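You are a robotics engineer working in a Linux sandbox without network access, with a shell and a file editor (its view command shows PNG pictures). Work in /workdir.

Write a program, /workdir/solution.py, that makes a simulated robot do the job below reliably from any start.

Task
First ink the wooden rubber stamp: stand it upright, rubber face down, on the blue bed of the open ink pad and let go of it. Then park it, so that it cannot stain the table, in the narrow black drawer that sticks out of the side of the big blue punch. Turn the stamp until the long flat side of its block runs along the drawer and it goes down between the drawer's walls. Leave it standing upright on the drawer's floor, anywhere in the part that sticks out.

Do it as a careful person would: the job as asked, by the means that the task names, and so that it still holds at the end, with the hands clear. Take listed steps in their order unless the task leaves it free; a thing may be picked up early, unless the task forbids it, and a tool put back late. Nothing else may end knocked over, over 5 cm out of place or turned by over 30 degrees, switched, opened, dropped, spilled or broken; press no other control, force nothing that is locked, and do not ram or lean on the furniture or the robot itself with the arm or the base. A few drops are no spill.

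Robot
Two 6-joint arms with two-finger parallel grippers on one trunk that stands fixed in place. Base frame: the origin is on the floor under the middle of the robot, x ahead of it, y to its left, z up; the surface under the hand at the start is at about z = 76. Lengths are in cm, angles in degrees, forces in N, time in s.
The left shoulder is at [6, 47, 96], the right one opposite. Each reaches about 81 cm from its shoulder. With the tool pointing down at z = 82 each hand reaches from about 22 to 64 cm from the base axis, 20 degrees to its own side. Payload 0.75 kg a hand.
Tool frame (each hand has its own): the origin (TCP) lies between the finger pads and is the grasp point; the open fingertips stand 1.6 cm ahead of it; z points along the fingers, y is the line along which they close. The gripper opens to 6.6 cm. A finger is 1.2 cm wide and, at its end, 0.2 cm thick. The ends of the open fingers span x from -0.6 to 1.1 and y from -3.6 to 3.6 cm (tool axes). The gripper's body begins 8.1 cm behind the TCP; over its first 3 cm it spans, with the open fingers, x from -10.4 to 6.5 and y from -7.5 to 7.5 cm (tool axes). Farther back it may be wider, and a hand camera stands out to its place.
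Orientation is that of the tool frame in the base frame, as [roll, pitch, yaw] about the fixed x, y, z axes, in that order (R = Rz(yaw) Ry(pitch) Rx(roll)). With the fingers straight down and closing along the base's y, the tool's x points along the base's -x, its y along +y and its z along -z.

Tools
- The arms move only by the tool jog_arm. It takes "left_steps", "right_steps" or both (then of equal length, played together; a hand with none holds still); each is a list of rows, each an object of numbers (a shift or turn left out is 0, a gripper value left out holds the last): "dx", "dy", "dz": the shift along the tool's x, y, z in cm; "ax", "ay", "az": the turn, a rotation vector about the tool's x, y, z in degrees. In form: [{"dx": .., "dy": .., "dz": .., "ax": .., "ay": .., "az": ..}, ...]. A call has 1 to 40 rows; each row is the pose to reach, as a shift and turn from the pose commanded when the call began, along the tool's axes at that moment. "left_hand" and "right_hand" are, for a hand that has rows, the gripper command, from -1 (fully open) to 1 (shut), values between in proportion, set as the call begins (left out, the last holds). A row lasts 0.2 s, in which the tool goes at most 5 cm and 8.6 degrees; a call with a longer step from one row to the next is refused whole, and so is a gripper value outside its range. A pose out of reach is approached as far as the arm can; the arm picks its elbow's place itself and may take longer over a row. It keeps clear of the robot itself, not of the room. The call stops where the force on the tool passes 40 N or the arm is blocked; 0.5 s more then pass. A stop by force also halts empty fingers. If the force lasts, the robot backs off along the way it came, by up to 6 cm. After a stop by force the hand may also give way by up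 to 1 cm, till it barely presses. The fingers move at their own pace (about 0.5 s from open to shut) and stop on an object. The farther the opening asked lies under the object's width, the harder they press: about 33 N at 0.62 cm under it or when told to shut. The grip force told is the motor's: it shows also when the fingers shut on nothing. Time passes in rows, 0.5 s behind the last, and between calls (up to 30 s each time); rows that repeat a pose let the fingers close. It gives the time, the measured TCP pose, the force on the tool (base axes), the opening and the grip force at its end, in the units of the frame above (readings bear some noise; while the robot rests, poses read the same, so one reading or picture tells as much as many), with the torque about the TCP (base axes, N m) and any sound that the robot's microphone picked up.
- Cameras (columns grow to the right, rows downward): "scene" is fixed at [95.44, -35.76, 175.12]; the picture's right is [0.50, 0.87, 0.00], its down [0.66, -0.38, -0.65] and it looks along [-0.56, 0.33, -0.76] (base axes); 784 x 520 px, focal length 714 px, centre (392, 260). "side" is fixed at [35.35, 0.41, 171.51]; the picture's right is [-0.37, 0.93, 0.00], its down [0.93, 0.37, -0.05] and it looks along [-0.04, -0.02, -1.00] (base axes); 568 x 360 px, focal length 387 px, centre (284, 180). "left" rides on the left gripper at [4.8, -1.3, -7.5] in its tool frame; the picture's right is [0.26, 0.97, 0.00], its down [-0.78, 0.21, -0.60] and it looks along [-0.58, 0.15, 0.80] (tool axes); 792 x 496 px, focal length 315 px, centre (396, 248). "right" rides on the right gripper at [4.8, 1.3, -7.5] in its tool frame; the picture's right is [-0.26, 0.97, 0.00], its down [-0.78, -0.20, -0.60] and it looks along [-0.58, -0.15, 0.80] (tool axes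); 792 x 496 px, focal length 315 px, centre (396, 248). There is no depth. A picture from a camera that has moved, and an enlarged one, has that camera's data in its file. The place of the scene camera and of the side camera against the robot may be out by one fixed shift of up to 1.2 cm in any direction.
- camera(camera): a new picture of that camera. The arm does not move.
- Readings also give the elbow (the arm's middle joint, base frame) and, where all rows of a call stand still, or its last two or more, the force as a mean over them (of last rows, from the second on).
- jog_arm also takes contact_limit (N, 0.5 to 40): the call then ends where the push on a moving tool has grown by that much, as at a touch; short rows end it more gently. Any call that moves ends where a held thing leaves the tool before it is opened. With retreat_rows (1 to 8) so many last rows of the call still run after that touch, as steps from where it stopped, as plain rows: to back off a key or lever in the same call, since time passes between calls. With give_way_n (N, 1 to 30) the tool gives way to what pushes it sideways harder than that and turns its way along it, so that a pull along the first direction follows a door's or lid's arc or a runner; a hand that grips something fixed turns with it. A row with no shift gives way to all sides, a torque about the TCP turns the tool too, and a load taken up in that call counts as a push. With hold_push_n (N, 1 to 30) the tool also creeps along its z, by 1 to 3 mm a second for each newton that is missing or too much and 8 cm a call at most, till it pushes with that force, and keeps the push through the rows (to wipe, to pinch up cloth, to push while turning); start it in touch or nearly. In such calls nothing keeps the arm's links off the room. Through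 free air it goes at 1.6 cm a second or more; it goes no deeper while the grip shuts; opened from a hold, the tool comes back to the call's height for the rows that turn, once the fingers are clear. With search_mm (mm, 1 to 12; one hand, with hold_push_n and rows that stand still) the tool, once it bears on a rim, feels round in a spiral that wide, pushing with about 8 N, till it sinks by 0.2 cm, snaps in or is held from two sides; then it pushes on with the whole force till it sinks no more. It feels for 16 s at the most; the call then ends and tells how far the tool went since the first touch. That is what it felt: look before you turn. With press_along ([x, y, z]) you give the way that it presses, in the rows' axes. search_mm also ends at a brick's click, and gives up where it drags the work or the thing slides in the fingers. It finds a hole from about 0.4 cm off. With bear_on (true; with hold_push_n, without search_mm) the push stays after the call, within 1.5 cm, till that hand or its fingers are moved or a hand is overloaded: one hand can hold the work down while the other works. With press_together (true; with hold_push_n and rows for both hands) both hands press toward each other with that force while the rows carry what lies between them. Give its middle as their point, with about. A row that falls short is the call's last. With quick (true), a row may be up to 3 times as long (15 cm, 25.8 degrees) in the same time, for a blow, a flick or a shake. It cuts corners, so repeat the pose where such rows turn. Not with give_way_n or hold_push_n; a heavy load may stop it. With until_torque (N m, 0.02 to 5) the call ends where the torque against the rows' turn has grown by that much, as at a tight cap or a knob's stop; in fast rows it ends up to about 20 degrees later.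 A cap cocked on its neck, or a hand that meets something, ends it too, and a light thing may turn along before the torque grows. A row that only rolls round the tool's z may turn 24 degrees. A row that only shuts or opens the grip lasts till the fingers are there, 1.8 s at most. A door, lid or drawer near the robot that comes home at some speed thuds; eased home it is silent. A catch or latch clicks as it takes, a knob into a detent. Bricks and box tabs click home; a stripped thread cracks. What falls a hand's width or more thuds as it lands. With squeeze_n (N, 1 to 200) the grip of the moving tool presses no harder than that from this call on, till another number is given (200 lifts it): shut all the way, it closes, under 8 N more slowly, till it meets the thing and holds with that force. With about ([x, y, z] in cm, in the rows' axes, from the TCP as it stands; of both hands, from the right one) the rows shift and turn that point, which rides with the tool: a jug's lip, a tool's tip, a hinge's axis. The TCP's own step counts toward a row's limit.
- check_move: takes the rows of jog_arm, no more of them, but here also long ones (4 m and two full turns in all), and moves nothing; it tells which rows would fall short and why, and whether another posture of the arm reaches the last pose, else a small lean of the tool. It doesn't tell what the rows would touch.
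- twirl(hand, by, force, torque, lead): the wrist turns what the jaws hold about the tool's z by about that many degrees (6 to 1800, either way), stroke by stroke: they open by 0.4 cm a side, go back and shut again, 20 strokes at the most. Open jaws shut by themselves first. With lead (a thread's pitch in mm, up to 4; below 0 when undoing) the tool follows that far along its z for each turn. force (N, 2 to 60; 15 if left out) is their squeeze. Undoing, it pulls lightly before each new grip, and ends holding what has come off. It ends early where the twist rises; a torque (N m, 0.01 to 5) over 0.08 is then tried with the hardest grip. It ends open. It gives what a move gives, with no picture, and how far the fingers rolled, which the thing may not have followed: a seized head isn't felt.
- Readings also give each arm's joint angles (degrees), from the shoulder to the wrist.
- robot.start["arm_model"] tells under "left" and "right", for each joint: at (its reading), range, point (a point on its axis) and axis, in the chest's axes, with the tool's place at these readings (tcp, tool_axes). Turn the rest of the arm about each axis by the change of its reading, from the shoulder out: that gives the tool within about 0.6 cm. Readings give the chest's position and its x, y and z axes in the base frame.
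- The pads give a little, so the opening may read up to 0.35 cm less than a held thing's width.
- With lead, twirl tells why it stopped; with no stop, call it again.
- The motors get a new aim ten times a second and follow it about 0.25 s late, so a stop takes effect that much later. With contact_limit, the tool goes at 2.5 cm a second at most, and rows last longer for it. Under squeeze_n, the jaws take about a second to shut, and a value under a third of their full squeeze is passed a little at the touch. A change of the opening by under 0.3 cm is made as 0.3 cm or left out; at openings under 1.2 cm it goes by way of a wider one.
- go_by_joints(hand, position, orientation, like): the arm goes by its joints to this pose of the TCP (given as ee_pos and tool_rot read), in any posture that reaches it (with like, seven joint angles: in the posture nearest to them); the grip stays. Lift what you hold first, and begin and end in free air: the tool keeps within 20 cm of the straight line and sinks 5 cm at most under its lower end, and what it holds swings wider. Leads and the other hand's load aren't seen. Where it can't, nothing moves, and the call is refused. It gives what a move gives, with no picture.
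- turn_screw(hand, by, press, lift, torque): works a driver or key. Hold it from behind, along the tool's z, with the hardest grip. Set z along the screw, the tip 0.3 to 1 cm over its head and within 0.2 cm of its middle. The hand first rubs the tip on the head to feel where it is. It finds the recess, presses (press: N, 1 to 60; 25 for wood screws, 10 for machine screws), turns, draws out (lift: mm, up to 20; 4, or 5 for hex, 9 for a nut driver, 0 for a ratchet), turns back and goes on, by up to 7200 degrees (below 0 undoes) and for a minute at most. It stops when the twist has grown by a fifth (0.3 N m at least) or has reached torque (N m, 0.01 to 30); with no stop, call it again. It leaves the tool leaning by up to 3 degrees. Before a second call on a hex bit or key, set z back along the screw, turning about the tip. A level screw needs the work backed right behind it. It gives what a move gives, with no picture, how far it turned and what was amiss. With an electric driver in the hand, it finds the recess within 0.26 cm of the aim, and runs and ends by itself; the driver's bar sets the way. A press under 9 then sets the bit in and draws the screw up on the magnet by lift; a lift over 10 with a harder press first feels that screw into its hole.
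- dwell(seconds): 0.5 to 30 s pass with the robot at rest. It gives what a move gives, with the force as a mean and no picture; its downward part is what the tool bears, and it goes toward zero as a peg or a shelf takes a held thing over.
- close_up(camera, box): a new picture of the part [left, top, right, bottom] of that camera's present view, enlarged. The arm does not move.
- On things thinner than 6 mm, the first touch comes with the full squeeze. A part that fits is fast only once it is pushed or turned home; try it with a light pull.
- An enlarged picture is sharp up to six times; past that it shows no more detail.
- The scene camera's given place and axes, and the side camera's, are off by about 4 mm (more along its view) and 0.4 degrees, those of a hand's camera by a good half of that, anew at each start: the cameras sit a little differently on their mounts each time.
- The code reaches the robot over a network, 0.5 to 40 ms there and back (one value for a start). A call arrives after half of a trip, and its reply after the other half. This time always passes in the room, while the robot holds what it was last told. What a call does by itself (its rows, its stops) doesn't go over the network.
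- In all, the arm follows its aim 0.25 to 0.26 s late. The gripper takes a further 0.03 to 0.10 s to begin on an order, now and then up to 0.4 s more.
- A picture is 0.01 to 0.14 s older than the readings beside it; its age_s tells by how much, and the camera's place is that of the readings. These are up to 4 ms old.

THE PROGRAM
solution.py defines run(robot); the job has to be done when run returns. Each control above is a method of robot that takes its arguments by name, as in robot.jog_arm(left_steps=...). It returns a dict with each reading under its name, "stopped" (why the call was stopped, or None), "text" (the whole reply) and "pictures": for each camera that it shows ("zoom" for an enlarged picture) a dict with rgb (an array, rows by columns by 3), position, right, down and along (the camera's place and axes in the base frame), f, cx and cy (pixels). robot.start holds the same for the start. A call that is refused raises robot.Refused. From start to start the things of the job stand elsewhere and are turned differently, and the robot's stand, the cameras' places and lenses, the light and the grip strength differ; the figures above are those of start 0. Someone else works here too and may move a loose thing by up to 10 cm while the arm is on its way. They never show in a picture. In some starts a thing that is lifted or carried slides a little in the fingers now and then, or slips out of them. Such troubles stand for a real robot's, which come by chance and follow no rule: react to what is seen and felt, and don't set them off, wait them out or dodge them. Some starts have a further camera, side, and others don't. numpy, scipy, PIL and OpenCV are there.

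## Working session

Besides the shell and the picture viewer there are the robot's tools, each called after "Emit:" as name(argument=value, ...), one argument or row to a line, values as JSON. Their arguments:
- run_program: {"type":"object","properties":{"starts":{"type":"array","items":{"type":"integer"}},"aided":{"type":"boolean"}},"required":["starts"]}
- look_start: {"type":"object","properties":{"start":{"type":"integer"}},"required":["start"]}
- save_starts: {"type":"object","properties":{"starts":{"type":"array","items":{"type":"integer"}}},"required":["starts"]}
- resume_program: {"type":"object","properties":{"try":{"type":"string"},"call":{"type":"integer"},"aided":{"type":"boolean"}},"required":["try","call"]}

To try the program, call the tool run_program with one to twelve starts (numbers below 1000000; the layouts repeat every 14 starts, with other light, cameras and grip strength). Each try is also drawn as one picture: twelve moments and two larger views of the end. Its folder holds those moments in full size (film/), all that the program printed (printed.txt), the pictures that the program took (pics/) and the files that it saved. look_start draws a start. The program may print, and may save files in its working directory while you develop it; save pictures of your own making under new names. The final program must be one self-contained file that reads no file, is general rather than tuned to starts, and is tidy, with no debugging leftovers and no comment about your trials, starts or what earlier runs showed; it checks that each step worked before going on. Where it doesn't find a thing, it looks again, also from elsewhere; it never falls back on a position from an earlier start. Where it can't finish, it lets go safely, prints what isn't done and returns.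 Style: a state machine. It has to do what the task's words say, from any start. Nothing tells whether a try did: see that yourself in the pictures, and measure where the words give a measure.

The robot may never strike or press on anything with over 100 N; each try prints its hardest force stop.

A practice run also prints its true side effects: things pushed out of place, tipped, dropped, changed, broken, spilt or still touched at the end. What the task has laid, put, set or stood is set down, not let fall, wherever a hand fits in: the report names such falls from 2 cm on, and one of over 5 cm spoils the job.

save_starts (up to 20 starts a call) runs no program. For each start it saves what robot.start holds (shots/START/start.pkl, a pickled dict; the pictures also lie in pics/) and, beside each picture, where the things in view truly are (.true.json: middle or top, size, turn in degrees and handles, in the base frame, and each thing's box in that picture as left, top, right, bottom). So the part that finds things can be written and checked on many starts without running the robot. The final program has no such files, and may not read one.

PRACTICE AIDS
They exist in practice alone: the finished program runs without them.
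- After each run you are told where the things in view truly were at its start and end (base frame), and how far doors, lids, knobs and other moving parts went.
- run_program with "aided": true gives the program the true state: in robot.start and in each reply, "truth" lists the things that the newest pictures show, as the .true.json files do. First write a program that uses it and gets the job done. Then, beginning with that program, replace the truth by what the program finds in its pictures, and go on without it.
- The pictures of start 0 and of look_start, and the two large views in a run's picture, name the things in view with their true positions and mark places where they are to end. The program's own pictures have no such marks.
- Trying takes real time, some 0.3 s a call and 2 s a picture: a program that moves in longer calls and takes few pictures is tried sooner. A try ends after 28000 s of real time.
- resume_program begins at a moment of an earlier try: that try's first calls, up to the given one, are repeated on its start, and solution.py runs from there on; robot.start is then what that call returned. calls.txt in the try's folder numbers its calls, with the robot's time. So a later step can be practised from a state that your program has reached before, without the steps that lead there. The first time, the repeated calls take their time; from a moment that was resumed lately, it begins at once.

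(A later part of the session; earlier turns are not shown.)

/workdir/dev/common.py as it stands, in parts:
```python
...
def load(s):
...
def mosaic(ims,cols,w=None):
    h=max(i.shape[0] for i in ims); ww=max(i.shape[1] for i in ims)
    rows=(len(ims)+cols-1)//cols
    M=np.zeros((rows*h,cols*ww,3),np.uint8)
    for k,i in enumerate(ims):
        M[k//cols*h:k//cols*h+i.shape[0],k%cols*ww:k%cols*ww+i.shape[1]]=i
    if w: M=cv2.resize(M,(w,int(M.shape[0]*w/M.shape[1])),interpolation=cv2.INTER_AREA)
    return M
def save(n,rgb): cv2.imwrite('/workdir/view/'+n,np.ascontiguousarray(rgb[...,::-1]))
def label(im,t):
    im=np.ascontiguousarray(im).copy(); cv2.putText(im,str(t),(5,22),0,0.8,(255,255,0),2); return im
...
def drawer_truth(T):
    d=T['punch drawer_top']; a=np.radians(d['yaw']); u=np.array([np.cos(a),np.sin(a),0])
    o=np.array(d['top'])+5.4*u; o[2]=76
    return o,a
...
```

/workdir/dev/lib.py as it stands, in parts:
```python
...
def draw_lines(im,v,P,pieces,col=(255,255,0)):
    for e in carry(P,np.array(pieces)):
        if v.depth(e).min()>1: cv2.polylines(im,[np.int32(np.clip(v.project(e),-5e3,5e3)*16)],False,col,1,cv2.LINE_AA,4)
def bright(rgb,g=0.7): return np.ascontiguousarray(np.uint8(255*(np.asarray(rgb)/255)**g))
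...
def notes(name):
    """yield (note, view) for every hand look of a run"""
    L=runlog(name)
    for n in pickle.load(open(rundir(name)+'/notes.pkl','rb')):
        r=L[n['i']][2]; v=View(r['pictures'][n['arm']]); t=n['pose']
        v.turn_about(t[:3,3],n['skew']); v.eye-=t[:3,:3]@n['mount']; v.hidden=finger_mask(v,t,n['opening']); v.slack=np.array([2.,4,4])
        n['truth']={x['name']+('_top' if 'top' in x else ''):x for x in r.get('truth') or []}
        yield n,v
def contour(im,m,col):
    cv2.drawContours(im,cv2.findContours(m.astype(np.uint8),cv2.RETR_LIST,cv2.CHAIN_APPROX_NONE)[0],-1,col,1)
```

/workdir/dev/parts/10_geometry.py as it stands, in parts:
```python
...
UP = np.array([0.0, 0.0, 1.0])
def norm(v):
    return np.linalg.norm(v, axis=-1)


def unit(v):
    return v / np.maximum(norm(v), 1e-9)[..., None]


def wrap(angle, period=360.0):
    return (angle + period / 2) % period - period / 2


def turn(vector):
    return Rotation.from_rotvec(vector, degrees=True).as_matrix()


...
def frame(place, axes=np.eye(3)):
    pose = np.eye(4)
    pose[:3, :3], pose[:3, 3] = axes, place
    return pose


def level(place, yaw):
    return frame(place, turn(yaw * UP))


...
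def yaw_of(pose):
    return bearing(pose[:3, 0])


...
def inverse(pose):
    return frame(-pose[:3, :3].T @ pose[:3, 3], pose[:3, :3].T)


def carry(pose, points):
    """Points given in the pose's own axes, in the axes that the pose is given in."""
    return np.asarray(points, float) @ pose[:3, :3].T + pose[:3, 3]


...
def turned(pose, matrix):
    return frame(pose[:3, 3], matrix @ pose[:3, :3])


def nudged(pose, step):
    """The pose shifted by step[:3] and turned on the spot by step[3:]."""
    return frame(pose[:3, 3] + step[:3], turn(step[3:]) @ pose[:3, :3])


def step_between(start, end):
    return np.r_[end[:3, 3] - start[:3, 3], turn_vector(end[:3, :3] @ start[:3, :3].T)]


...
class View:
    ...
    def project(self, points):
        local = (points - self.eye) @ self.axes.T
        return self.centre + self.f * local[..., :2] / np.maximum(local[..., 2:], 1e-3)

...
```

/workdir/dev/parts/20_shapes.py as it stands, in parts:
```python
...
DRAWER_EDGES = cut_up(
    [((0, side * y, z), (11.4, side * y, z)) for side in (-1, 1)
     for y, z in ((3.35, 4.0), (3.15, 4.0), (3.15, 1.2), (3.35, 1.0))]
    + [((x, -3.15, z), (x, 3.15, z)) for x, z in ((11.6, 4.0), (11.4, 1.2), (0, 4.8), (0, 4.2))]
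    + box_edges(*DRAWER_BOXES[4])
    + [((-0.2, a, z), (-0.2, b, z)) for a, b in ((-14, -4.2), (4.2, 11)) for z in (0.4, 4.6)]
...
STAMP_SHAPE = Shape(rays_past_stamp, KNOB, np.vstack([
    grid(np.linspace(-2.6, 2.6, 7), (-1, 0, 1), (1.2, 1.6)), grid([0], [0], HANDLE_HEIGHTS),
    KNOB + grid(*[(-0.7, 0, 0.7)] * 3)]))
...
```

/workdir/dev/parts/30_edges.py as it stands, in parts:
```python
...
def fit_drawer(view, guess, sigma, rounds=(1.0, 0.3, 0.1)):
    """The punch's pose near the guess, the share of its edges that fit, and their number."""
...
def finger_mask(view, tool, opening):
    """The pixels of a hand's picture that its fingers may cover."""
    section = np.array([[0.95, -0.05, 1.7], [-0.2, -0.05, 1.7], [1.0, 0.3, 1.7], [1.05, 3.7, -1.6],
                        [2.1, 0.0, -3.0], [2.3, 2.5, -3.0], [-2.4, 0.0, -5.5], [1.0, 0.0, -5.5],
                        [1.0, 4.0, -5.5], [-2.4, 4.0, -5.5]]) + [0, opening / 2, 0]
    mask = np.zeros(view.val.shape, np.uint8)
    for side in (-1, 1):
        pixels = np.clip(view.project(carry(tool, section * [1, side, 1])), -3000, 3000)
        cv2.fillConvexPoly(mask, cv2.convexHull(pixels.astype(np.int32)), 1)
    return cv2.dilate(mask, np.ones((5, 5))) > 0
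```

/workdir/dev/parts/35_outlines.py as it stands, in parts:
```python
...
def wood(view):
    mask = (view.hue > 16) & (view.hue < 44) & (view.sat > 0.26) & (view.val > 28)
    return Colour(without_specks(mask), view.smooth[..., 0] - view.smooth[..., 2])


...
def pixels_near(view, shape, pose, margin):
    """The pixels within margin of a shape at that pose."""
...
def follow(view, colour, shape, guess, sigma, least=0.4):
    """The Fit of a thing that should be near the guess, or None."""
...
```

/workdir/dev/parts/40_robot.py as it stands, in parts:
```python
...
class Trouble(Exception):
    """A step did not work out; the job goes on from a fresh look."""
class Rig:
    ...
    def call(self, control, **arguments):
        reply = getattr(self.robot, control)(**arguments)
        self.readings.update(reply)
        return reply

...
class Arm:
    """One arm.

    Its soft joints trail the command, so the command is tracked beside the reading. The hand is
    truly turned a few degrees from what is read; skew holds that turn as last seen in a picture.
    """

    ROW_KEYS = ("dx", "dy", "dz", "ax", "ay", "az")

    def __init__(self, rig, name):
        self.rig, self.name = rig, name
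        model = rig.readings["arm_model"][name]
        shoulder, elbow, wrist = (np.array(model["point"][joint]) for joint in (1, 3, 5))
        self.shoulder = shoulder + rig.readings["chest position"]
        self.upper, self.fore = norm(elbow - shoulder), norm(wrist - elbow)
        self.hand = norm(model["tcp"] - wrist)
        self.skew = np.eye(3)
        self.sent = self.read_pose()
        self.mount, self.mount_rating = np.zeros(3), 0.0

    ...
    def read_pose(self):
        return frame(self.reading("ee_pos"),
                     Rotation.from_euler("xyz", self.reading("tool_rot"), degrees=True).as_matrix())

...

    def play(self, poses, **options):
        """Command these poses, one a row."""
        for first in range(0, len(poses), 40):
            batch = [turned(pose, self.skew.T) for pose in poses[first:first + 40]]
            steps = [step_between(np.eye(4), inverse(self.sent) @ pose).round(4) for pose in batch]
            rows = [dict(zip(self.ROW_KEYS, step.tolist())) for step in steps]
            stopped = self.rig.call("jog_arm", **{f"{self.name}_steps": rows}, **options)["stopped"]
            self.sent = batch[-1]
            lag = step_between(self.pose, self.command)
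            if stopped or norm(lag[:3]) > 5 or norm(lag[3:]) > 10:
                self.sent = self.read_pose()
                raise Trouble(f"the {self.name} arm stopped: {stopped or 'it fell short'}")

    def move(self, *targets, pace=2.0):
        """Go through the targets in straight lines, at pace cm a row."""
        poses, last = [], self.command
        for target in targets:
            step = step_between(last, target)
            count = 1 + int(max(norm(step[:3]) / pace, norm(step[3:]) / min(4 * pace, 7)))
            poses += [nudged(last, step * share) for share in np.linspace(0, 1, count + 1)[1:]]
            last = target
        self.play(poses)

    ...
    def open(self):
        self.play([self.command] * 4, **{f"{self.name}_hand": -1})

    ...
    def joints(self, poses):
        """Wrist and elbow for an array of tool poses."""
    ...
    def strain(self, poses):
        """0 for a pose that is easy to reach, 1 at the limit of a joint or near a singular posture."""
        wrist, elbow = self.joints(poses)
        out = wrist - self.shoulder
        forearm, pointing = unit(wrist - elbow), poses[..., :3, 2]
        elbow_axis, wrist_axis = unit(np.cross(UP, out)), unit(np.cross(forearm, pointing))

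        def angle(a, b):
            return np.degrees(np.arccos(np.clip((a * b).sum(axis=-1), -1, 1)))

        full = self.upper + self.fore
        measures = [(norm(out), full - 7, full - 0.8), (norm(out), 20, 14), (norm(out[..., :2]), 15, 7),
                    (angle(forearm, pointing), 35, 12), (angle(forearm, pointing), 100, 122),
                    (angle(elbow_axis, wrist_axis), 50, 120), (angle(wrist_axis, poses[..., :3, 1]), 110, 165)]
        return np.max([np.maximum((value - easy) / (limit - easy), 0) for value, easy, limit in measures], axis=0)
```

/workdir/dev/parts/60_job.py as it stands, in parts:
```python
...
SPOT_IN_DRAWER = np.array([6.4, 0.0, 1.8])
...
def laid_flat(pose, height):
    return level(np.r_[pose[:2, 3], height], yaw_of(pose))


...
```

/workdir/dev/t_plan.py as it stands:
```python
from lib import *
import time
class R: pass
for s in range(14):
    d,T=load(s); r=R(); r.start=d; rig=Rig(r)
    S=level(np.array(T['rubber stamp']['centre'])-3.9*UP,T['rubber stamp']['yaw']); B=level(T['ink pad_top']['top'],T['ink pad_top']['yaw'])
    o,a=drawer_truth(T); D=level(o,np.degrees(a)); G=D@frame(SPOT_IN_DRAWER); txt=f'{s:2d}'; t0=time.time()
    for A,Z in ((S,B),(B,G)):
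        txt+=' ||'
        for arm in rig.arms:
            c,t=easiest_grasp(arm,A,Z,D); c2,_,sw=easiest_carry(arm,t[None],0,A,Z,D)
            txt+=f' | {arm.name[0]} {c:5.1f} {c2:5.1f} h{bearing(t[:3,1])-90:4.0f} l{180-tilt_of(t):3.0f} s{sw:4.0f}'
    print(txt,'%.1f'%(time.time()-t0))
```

View /workdir/view/b.png

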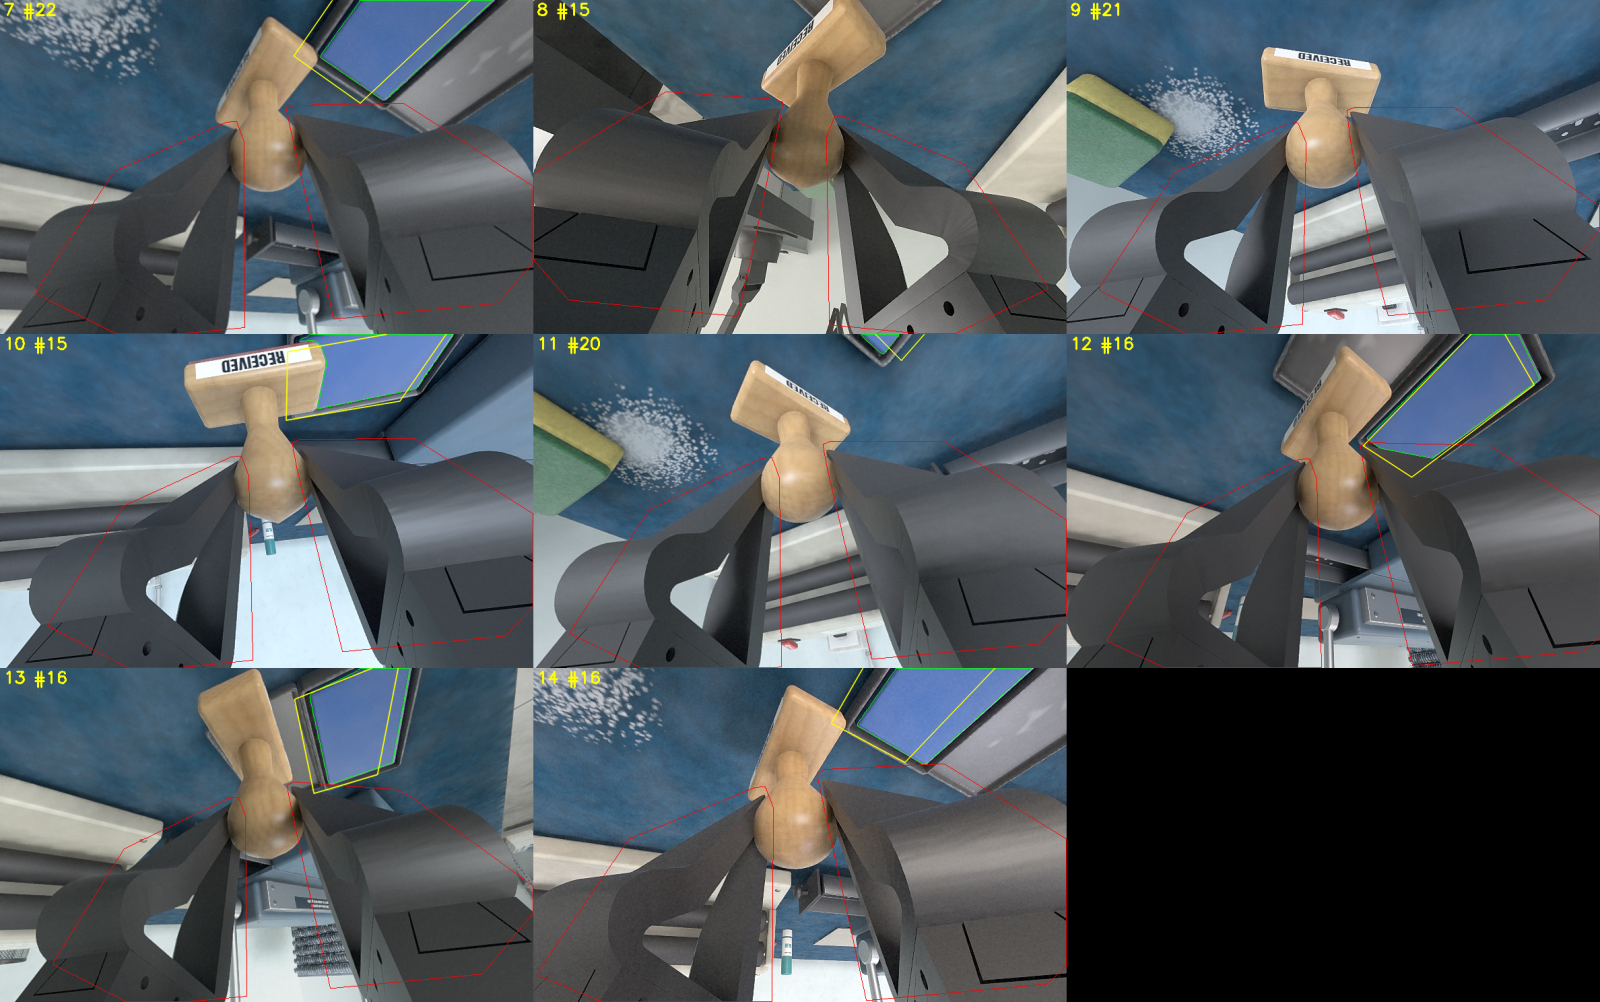

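```bash
cd /workdir/dev
python3 - <<'E'
p='/workdir/dev/parts/40_robot.py'; s=open(p).read()
s=s.replace('''"ay", "az")
''','''"ay", "az")
    LEAD_RISING, LEAD_SINKING = 1.35, -0.35  # degrees by which the command leads the sticky shoulder
''')
s=s.replace('''        self.sent = self.read_pose()
        self.mount''','''        self.sent, self.lead = self.read_pose(), 0.0
        self.mount''')
a=s.index('    def play'); b=s.index('    def move(')
s=s[:a]+'''    def led(self, pose, lead):
        """The pose with the whole arm raised about its shoulder."""
        axis = unit(np.cross(self.joints(pose)[0] - self.shoulder, UP))
        return frame(self.shoulder, turn(lead * axis)) @ frame(-self.shoulder) @ pose

    def elevation(self, pose):
        wrist, elbow = (joint - self.shoulder for joint in self.joints(pose))
        return np.degrees(np.arctan2(elbow[2], elbow[:2] @ unit(wrist[:2])))

    def play(self, poses, **options):
        """Command these poses, one a row, with a row more wherever the shoulder turns back."""
        aims = [(self.sent, self.lead)]
        for pose in poses:
            pose, (last, lead) = turned(pose, self.skew.T), aims[-1]
            rise = self.elevation(pose) - self.elevation(last)
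            if abs(rise) > 0.05 and rise * lead <= 0:
                lead = self.LEAD_RISING if rise > 0 else self.LEAD_SINKING
                aims.append((last, lead))
            aims.append((pose, lead))
        for first in range(1, len(aims), 40):
            batch, origin = aims[first:first + 40], inverse(self.led(self.sent, self.lead))
            steps = [step_between(np.eye(4), origin @ self.led(*aim)).round(4) for aim in batch]
            rows = [dict(zip(self.ROW_KEYS, step.tolist())) for step in steps]
            stopped = self.rig.call("jog_arm", **{f"{self.name}_steps": rows}, **options)["stopped"]
            self.sent, self.lead = batch[-1]
            lag = step_between(self.pose, self.command)
            if stopped or norm(lag[:3]) > 6 or norm(lag[3:]) > 12:
                self.sent, self.lead = self.read_pose(), 0.0
                raise Trouble(stopped or f"the {self.name} arm fell short")

'''+s[b:]
s=s.replace("(norm(out), full - 7, full - 0.8)","(norm(out), full - 10, full - 3.4)")
open(p,'w').write(s)
E
python3 t_plan.py
cat > v3.py <<'E'
from lib import *
def finger_mask(view, tool, opening):
    section = np.array([[0.95, -0.05, 1.7], [-0.2, -0.05, 1.7], [1.0, 0.3, 1.7], [1.05, 3.7, -1.6],
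                        [2.1, 0.0, -3.0], [2.3, 2.5, -3.0], [-3.4, 0.0, -5.5], [1.0, 0.0, -5.5],
                        [1.0, 6.0, -3.4], [1.0, 6.0, -6.5], [-3.4, 6.0, -6.5]]) + [0, opening / 2, 0]
    mask = np.zeros(view.val.shape, np.uint8)
    for side in (-1, 1):
        pixels = np.clip(view.project(carry(tool, section * [1, side, 1])), -3000, 3000)
        cv2.fillConvexPoly(mask, cv2.convexHull(pixels.astype(np.int32)), 1)
    return cv2.dilate(mask, np.ones((5, 5))) > 0
ims=[]
for s in (7,10,11,12,13,14):
    k=0
    for n,v in notes(f'011_start{s}'):
        if n['state'] in(['align'],['check']) and n['bound_for']=='drawer':
            k+=1
            if k==1 or n['state']==['check']:
                im=bright(v.rgb); contour(im,finger_mask(v,n['pose'],n['opening']),(255,0,0))
                draw_lines(im,v,n['punch'],DRAWER_EDGES[:80])
                ims.append(label(im,f"{s} #{n['i']}"))
save('b.png',mosaic(ims,4,1900))
E
python3 v3.py
```

```text
 0 || | l   5.2   2.3 h -60 l 40 s -99 | r   0.5   0.5 h -40 l 15 s  81 || | l   6.1   5.1 h-100 l 35 s  99 | r   8.9   4.8 h-220 l 55 s -81 1.1
 1 || | l   1.7   0.4 h -70 l 35 s -38 | r   0.7   0.2 h-250 l 30 s -38 || | l   4.5   3.6 h -20 l 30 s  38 | r  83.5  48.3 h  20 l 60 s  38 1.1
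 2 || | l  17.9   8.5 h -80 l 60 s -46 | r   0.1   0.1 h  70 l 15 s -46 || | l  17.3  14.5 h -70 l 35 s  46 | r   4.1   1.5 h   0 l 45 s  46 1.1
 3 || | l   5.1   1.6 h -80 l 45 s  -1 | r   0.1   0.0 h  70 l 20 s  -1 || | l   5.1   4.1 h -10 l 35 s   1 | r  10.3   4.1 h  40 l 55 s   1 1.1
 4 || | l   2.0   0.7 h -70 l 35 s -74 | r   0.7   0.4 h-240 l 25 s -74 || | l   5.1   4.3 h -80 l 25 s  74 | r  65.3  58.4 h-220 l 60 s-106 1.1
 5 || | l   3.5   1.1 h -40 l 40 s  19 | r   5.0   2.2 h  20 l 45 s  19 || | l   5.3   4.3 h  10 l 35 s -19 | r 107.0  99.6 h  70 l 60 s -19 1.1
 6 || | l 552.5 261.3 h -70 l 60 s -78 | r   1.6   0.6 h   0 l  0 s -78 || | l 485.5 410.1 h-110 l 60 s  78 | r   1.6   1.3 h -20 l 25 s  78 1.1
 7 || | l   2.2   0.9 h -50 l 35 s -93 | r   0.5   0.5 h  30 l 15 s  87 || | l   4.7   4.0 h-100 l 30 s  93 | r  51.5  45.9 h-220 l 60 s -87 0.9
 8 || | l   1.8   0.6 h -50 l 35 s -60 | r   3.1   1.5 h-240 l 40 s -60 || | l   4.6   4.1 h -60 l 25 s  60 | r  87.8  64.7 h  10 l 60 s  60 0.9
 9 || | l   4.7   1.7 h -60 l 40 s -39 | r   0.1   0.1 h  70 l 15 s -39 || | l   5.9   4.1 h -30 l 40 s  39 | r   8.7   3.1 h   0 l 55 s  39 0.9
10 || | l   7.5   2.2 h -40 l 50 s  18 | r   3.8   1.9 h  10 l 40 s  18 || | l   7.4   4.9 h  10 l 45 s -18 | r  48.5  41.5 h  70 l 60 s -18 0.9
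11 || | l   4.8   1.8 h -60 l 40 s -62 | r   0.3   0.3 h  80 l 15 s -62 || | l   6.2   5.1 h -70 l 30 s  62 | r  10.0   4.9 h -20 l 55 s  62 1.1
12 || | l   5.1   2.1 h -60 l 40 s  86 | r   0.6   0.6 h -20 l 20 s  86 || | l   5.8   4.8 h-100 l 35 s  94 | r  12.5   6.3 h-220 l 55 s -86 1.1
13 || | l   1.6   0.4 h -70 l 35 s -23 | r   1.1   0.5 h  90 l 30 s -23 || | l   3.6   2.6 h   0 l 35 s  23 | r  53.5  45.3 h  30 l 60 s  23 1.1
```

View /workdir/view/b.png

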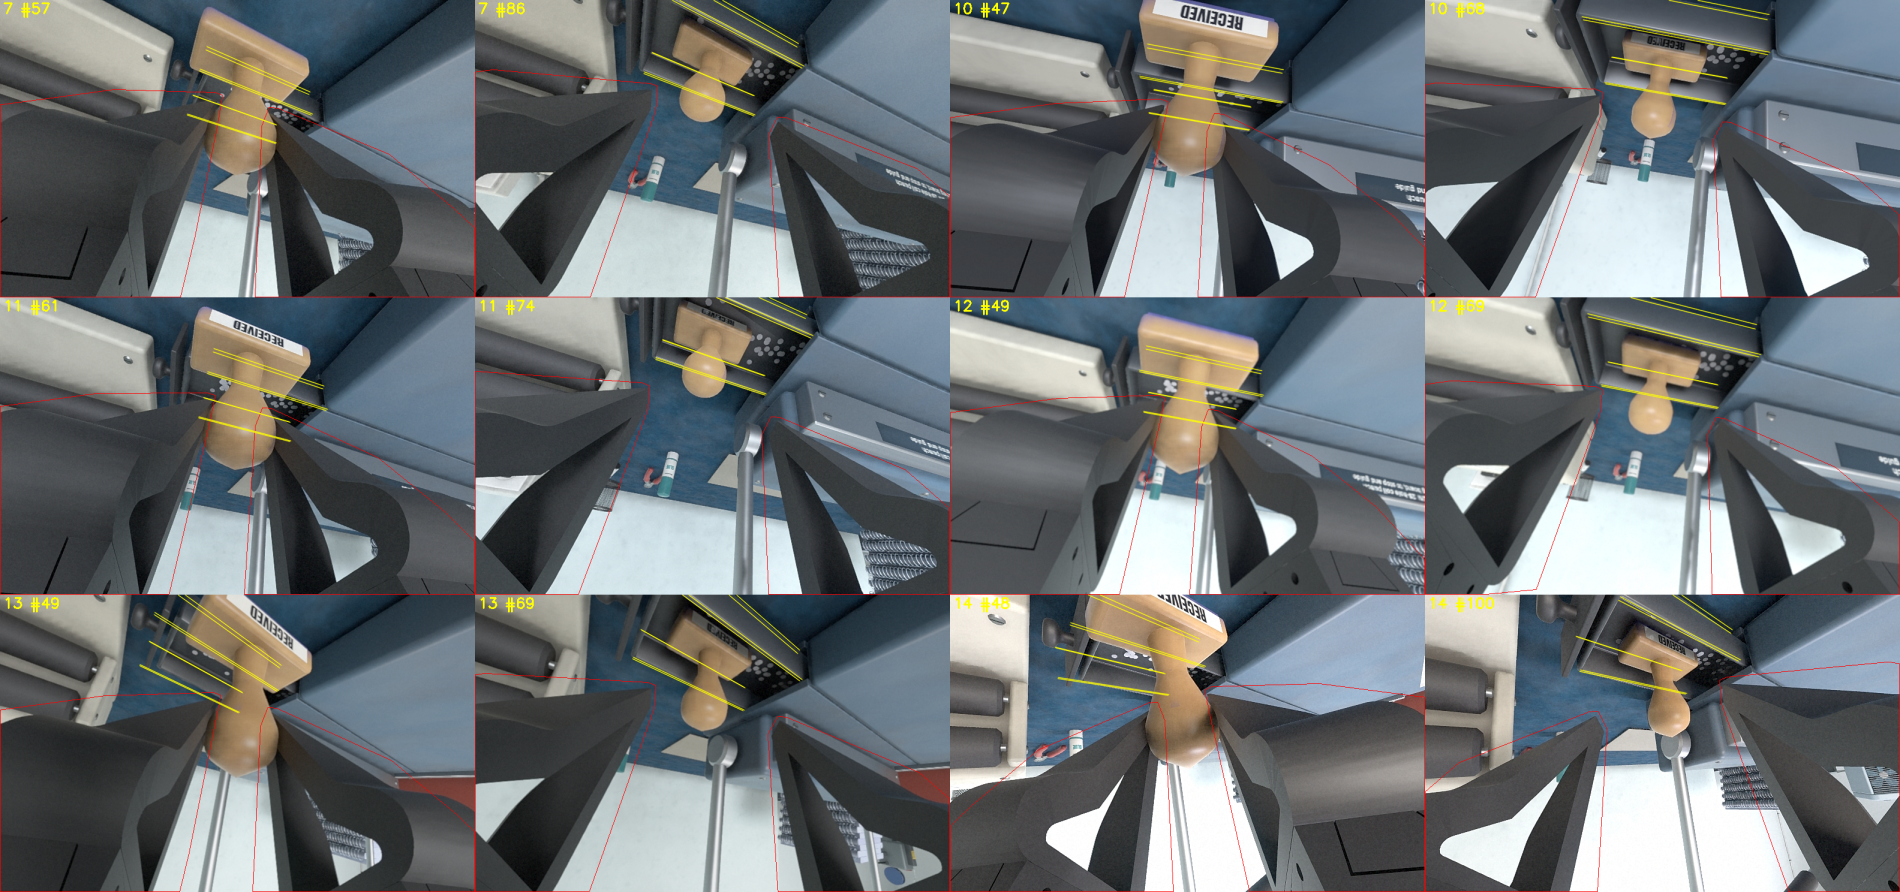

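```bash
cd /workdir/dev
python3 - <<'E'
p='/workdir/dev/parts/30_edges.py'; s=open(p).read()
s=s.replace('''[-2.4, 0.0, -5.5], [1.0, 0.0, -5.5],
                        [1.0, 4.0, -5.5], [-2.4, 4.0, -5.5]])''','''[-3.4, 0.0, -5.5], [1.0, 0.0, -5.5],
                        [1.0, 6.0, -3.4], [1.0, 6.0, -6.5], [-3.4, 6.0, -6.5]])''')
open(p,'w').write(s)
E
cat >> lib.py <<'E'
def held_view(n,v):
    f=follow(v,wood(v),STAMP_SHAPE,n['pose']@n['held'],[.5,.5,.5,10,10,10],.2)
    v.hidden|=pixels_near(v,STAMP_SHAPE,f.pose,.35); return f.pose
def true_in_hand_frame(n,S,P):
    """true pose P (base) moved into the hand's believed frame via the stamp"""
    t=n['truth']['rubber stamp']; c=carry(S,[0,0,3.9])
    return level(c,wrap(yaw_of(S)-t['yaw'],180))@frame(-np.array(t['centre']))@P
E
cat > t_dr2.py <<'E'
from lib import *
import sys
from multiprocessing import Pool
def one(name):
    s=int(name.split('start')[1]); _,T=load(s%14); o,a=drawer_truth(T); D=level(o,np.degrees(a)); rng=np.random.default_rng(s); out=[]; k=0
    for n,v in notes(name):
        if n['state']==['align'] and n['bound_for']=='drawer' and 'rubber stamp' in n['truth']:
            k+=1
            if k>2: break
            S=held_view(n,v); Dt=true_in_hand_frame(n,S,D); G=Dt@frame(SPOT_IN_DRAWER); E=[]
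            for t in range(8):
                g=nudged(G,rng.normal(size=6)*[1.2,1.2,.4,0,0,2])@frame(-SPOT_IN_DRAWER)
                p,r,c=fit_drawer(v,g,np.array([1.4,1.4,.7,1.5,1.5,3.5]))
                E.append(np.r_[(inverse(G)@p@frame(SPOT_IN_DRAWER))[:3,3],r,c])
            E=np.array(E); bad=norm(E[:,:2])>0.9
            out.append(f"{name} #{n['i']} d={norm((S-G)[:2,3]):.1f} med {np.median(E,axis=0)} bad {bad.sum()} "+' '.join(str(e) for e in E[bad][:3]))
    return out
for o in Pool(2).map(one,sys.argv[1:]): print('\n'.join(o))
E
export OMP_NUM_THREADS=1 OPENBLAS_NUM_THREADS=1; time python3 t_dr2.py $(cd ../runs; ls -d 010* 011*)
```

```text
010_start0 #141 d=6.6 med [-0.26  0.32  0.22  0.61 37.  ] bad 0 
010_start0 #143 d=0.4 med [-0.31  0.08 -0.    0.66 31.5 ] bad 1 [-0.3   1.49  0.    0.51 44.  ]
010_start2 #56 d=8.0 med [ 0.14  0.46  0.55  0.57 60.5 ] bad 1 [ 0.04  1.53  0.03  0.56 75.  ]
010_start2 #59 d=0.9 med [ 0.17  0.13  0.39  0.83 15.  ] bad 0 
010_start3 #53 d=7.1 med [ 0.01  0.11  0.14  0.72 68.  ] bad 0 
010_start3 #55 d=0.0 med [-0.    0.11  0.1   0.67 42.5 ] bad 0 
010_start4 #40 d=9.8 med [ 0.07  0.09 -0.28  0.74 26.5 ] bad 1 [-0.77  0.9  -1.42  0.72 31.  ]
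010_start4 #42 d=0.2 med [-0.18 -0.    0.04  0.67 49.  ] bad 2 [-0.08  3.03 -0.01  0.34 58.  ] [-0.11 -1.59  0.08  0.4  33.  ]
010_start5 #52 d=8.2 med [-0.04  0.05  0.13  0.69 50.  ] bad 0 
010_start5 #59 d=0.5 med [ 0.05  0.17  0.15  0.68 32.  ] bad 0 
010_start6 #46 d=6.9 med [ 0.15 -0.32 -0.25  0.61 59.  ] bad 0 
010_start6 #50 d=0.7 med [ 0.36 -0.32  0.22  0.78 47.  ] bad 1 [-1.48 -0.28  0.21  0.71 47.  ]
011_start10 #47 d=7.5 med [-0.06  0.07  0.21  0.63 59.  ] bad 0 
011_start10 #50 d=0.3 med [-0.14  0.16  0.05  0.66 22.  ] bad 0 
011_start11 #61 d=6.8 med [-0.12  0.02  0.12  0.64 47.  ] bad 0 
011_start11 #63 d=0.3 med [-0.3  -0.02  0.1   0.69 44.  ] bad 0 
011_start12 #49 d=8.2 med [-0.16 -0.01  0.15  0.59 47.  ] bad 0 
011_start12 #51 d=0.2 med [-0.35  0.02  0.11  0.59 42.  ] bad 1 [-0.59  1.75 -0.25  0.36 57.  ]
011_start13 #49 d=7.8 med [ 0.06  0.08 -0.04  0.58 59.5 ] bad 0 
011_start13 #51 d=0.2 med [ 0.13 -0.14  0.17  0.81 26.  ] bad 1 [ 1.78  0.1  -0.13  0.6  17.  ]
011_start14 #48 d=8.4 med [-0.35  0.69  0.2   0.63 55.  ] bad 3 [-0.43  1.25 -0.11  0.64 55.  ] [-0.51  1.65 -0.46  0.59 55.  ] [-0.44  1.39 -0.14  0.64 55.  ]
011_start14 #79 d=2.2 med [-0.2   0.04  0.16  0.61 49.  ] bad 1 [ 1.93  0.01  0.12  0.5  46.  ]
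011_start7 #57 d=8.0 med [-0.32 -0.08 -0.06  0.66 30.5 ] bad 2 [ 2.3   0.38 -0.11  0.39 46.  ] [ 2.3  -1.59 -0.09  0.25 57.  ]
011_start7 #59 d=0.5 med [-0.51 -0.33  0.25  0.71 43.5 ] bad 0 


real	0m14.590s
user	0m26.625s
sys	0m0.626s
```

```bash
cd /workdir/dev
python3 - <<'E'
s=open('t_dr2.py').read()
s=s.replace("p,r,c=fit_drawer(v,g,np.array([1.4,1.4,.7,1.5,1.5,3.5]))","p,r,c=FD(v,g,np.array([1.4,1.4,.7,1.5,1.5,3.5]))")
s=s.replace("def one(name):",'''MODE=sys.argv.pop(1)
def FD(v,g,s):
    if MODE=='0': return fit_drawer(v,g,s)
    if MODE=='1': return fit_drawer(v,laid_flat(fit_drawer(v,g,s,(1.0,))[0],g[2,3]),s)
    fits=[fit_drawer(v,g@frame(o*s[0]),s) for o in np.array([[0,0,0],[1,0,0],[-1,0,0],[0,1,0],[0,-1,0]])]
    if MODE=='2': return max(fits,key=lambda f:(f[1]-0.3)*f[2])
    if MODE=='3': return max(fits,key=lambda f:(f[1]-0.3)*f[2]**.5)
def one(name):''')
s=s.replace("out.append(f\"","out.append(E); (f\"")
s=s[:s.index('for o in Pool')]+'''R=sum(Pool(2).map(one,sys.argv[1:]),[]); E=np.vstack(R); e=norm(E[:,:2]); print(MODE,len(e),np.percentile(e,[50,90,95,100]),(e>0.9).sum(),(abs(E[:,1])>1.3).sum(),'rating good',np.percentile(E[e<0.9,3],[0,5,50]),'bad',np.sort(E[e>0.9,3]))'''
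open('t_dr3.py','w').write(s)
E
export OMP_NUM_THREADS=1 OPENBLAS_NUM_THREADS=1; for m in 0 1 2 3; do python3 t_dr3.py $m $(cd ../runs; ls -d 010* 011*); done
```

```text
0 192 [0.3  0.73 1.51 3.03] 14 8 rating good [0.48 0.55 0.66] bad [0.25 0.34 0.36 0.39 0.4  0.5  0.51 0.56 0.59 0.6  0.64 0.64 0.71 0.72]
1 192 [0.3  0.68 1.3  3.02] 14 7 rating good [0.51 0.56 0.66] bad [0.33 0.35 0.41 0.44 0.44 0.49 0.53 0.55 0.63 0.63 0.64 0.64 0.68 0.79]
2 192 [0.29 0.61 0.93 1.99] 10 4 rating good [0.54 0.6  0.69] bad [0.54 0.56 0.57 0.59 0.63 0.65 0.68 0.72 0.81 0.82]
3 192 [0.28 0.59 0.68 1.99] 6 1 rating good [0.54 0.6  0.69] bad [0.59 0.63 0.65 0.68 0.81 0.82]
```

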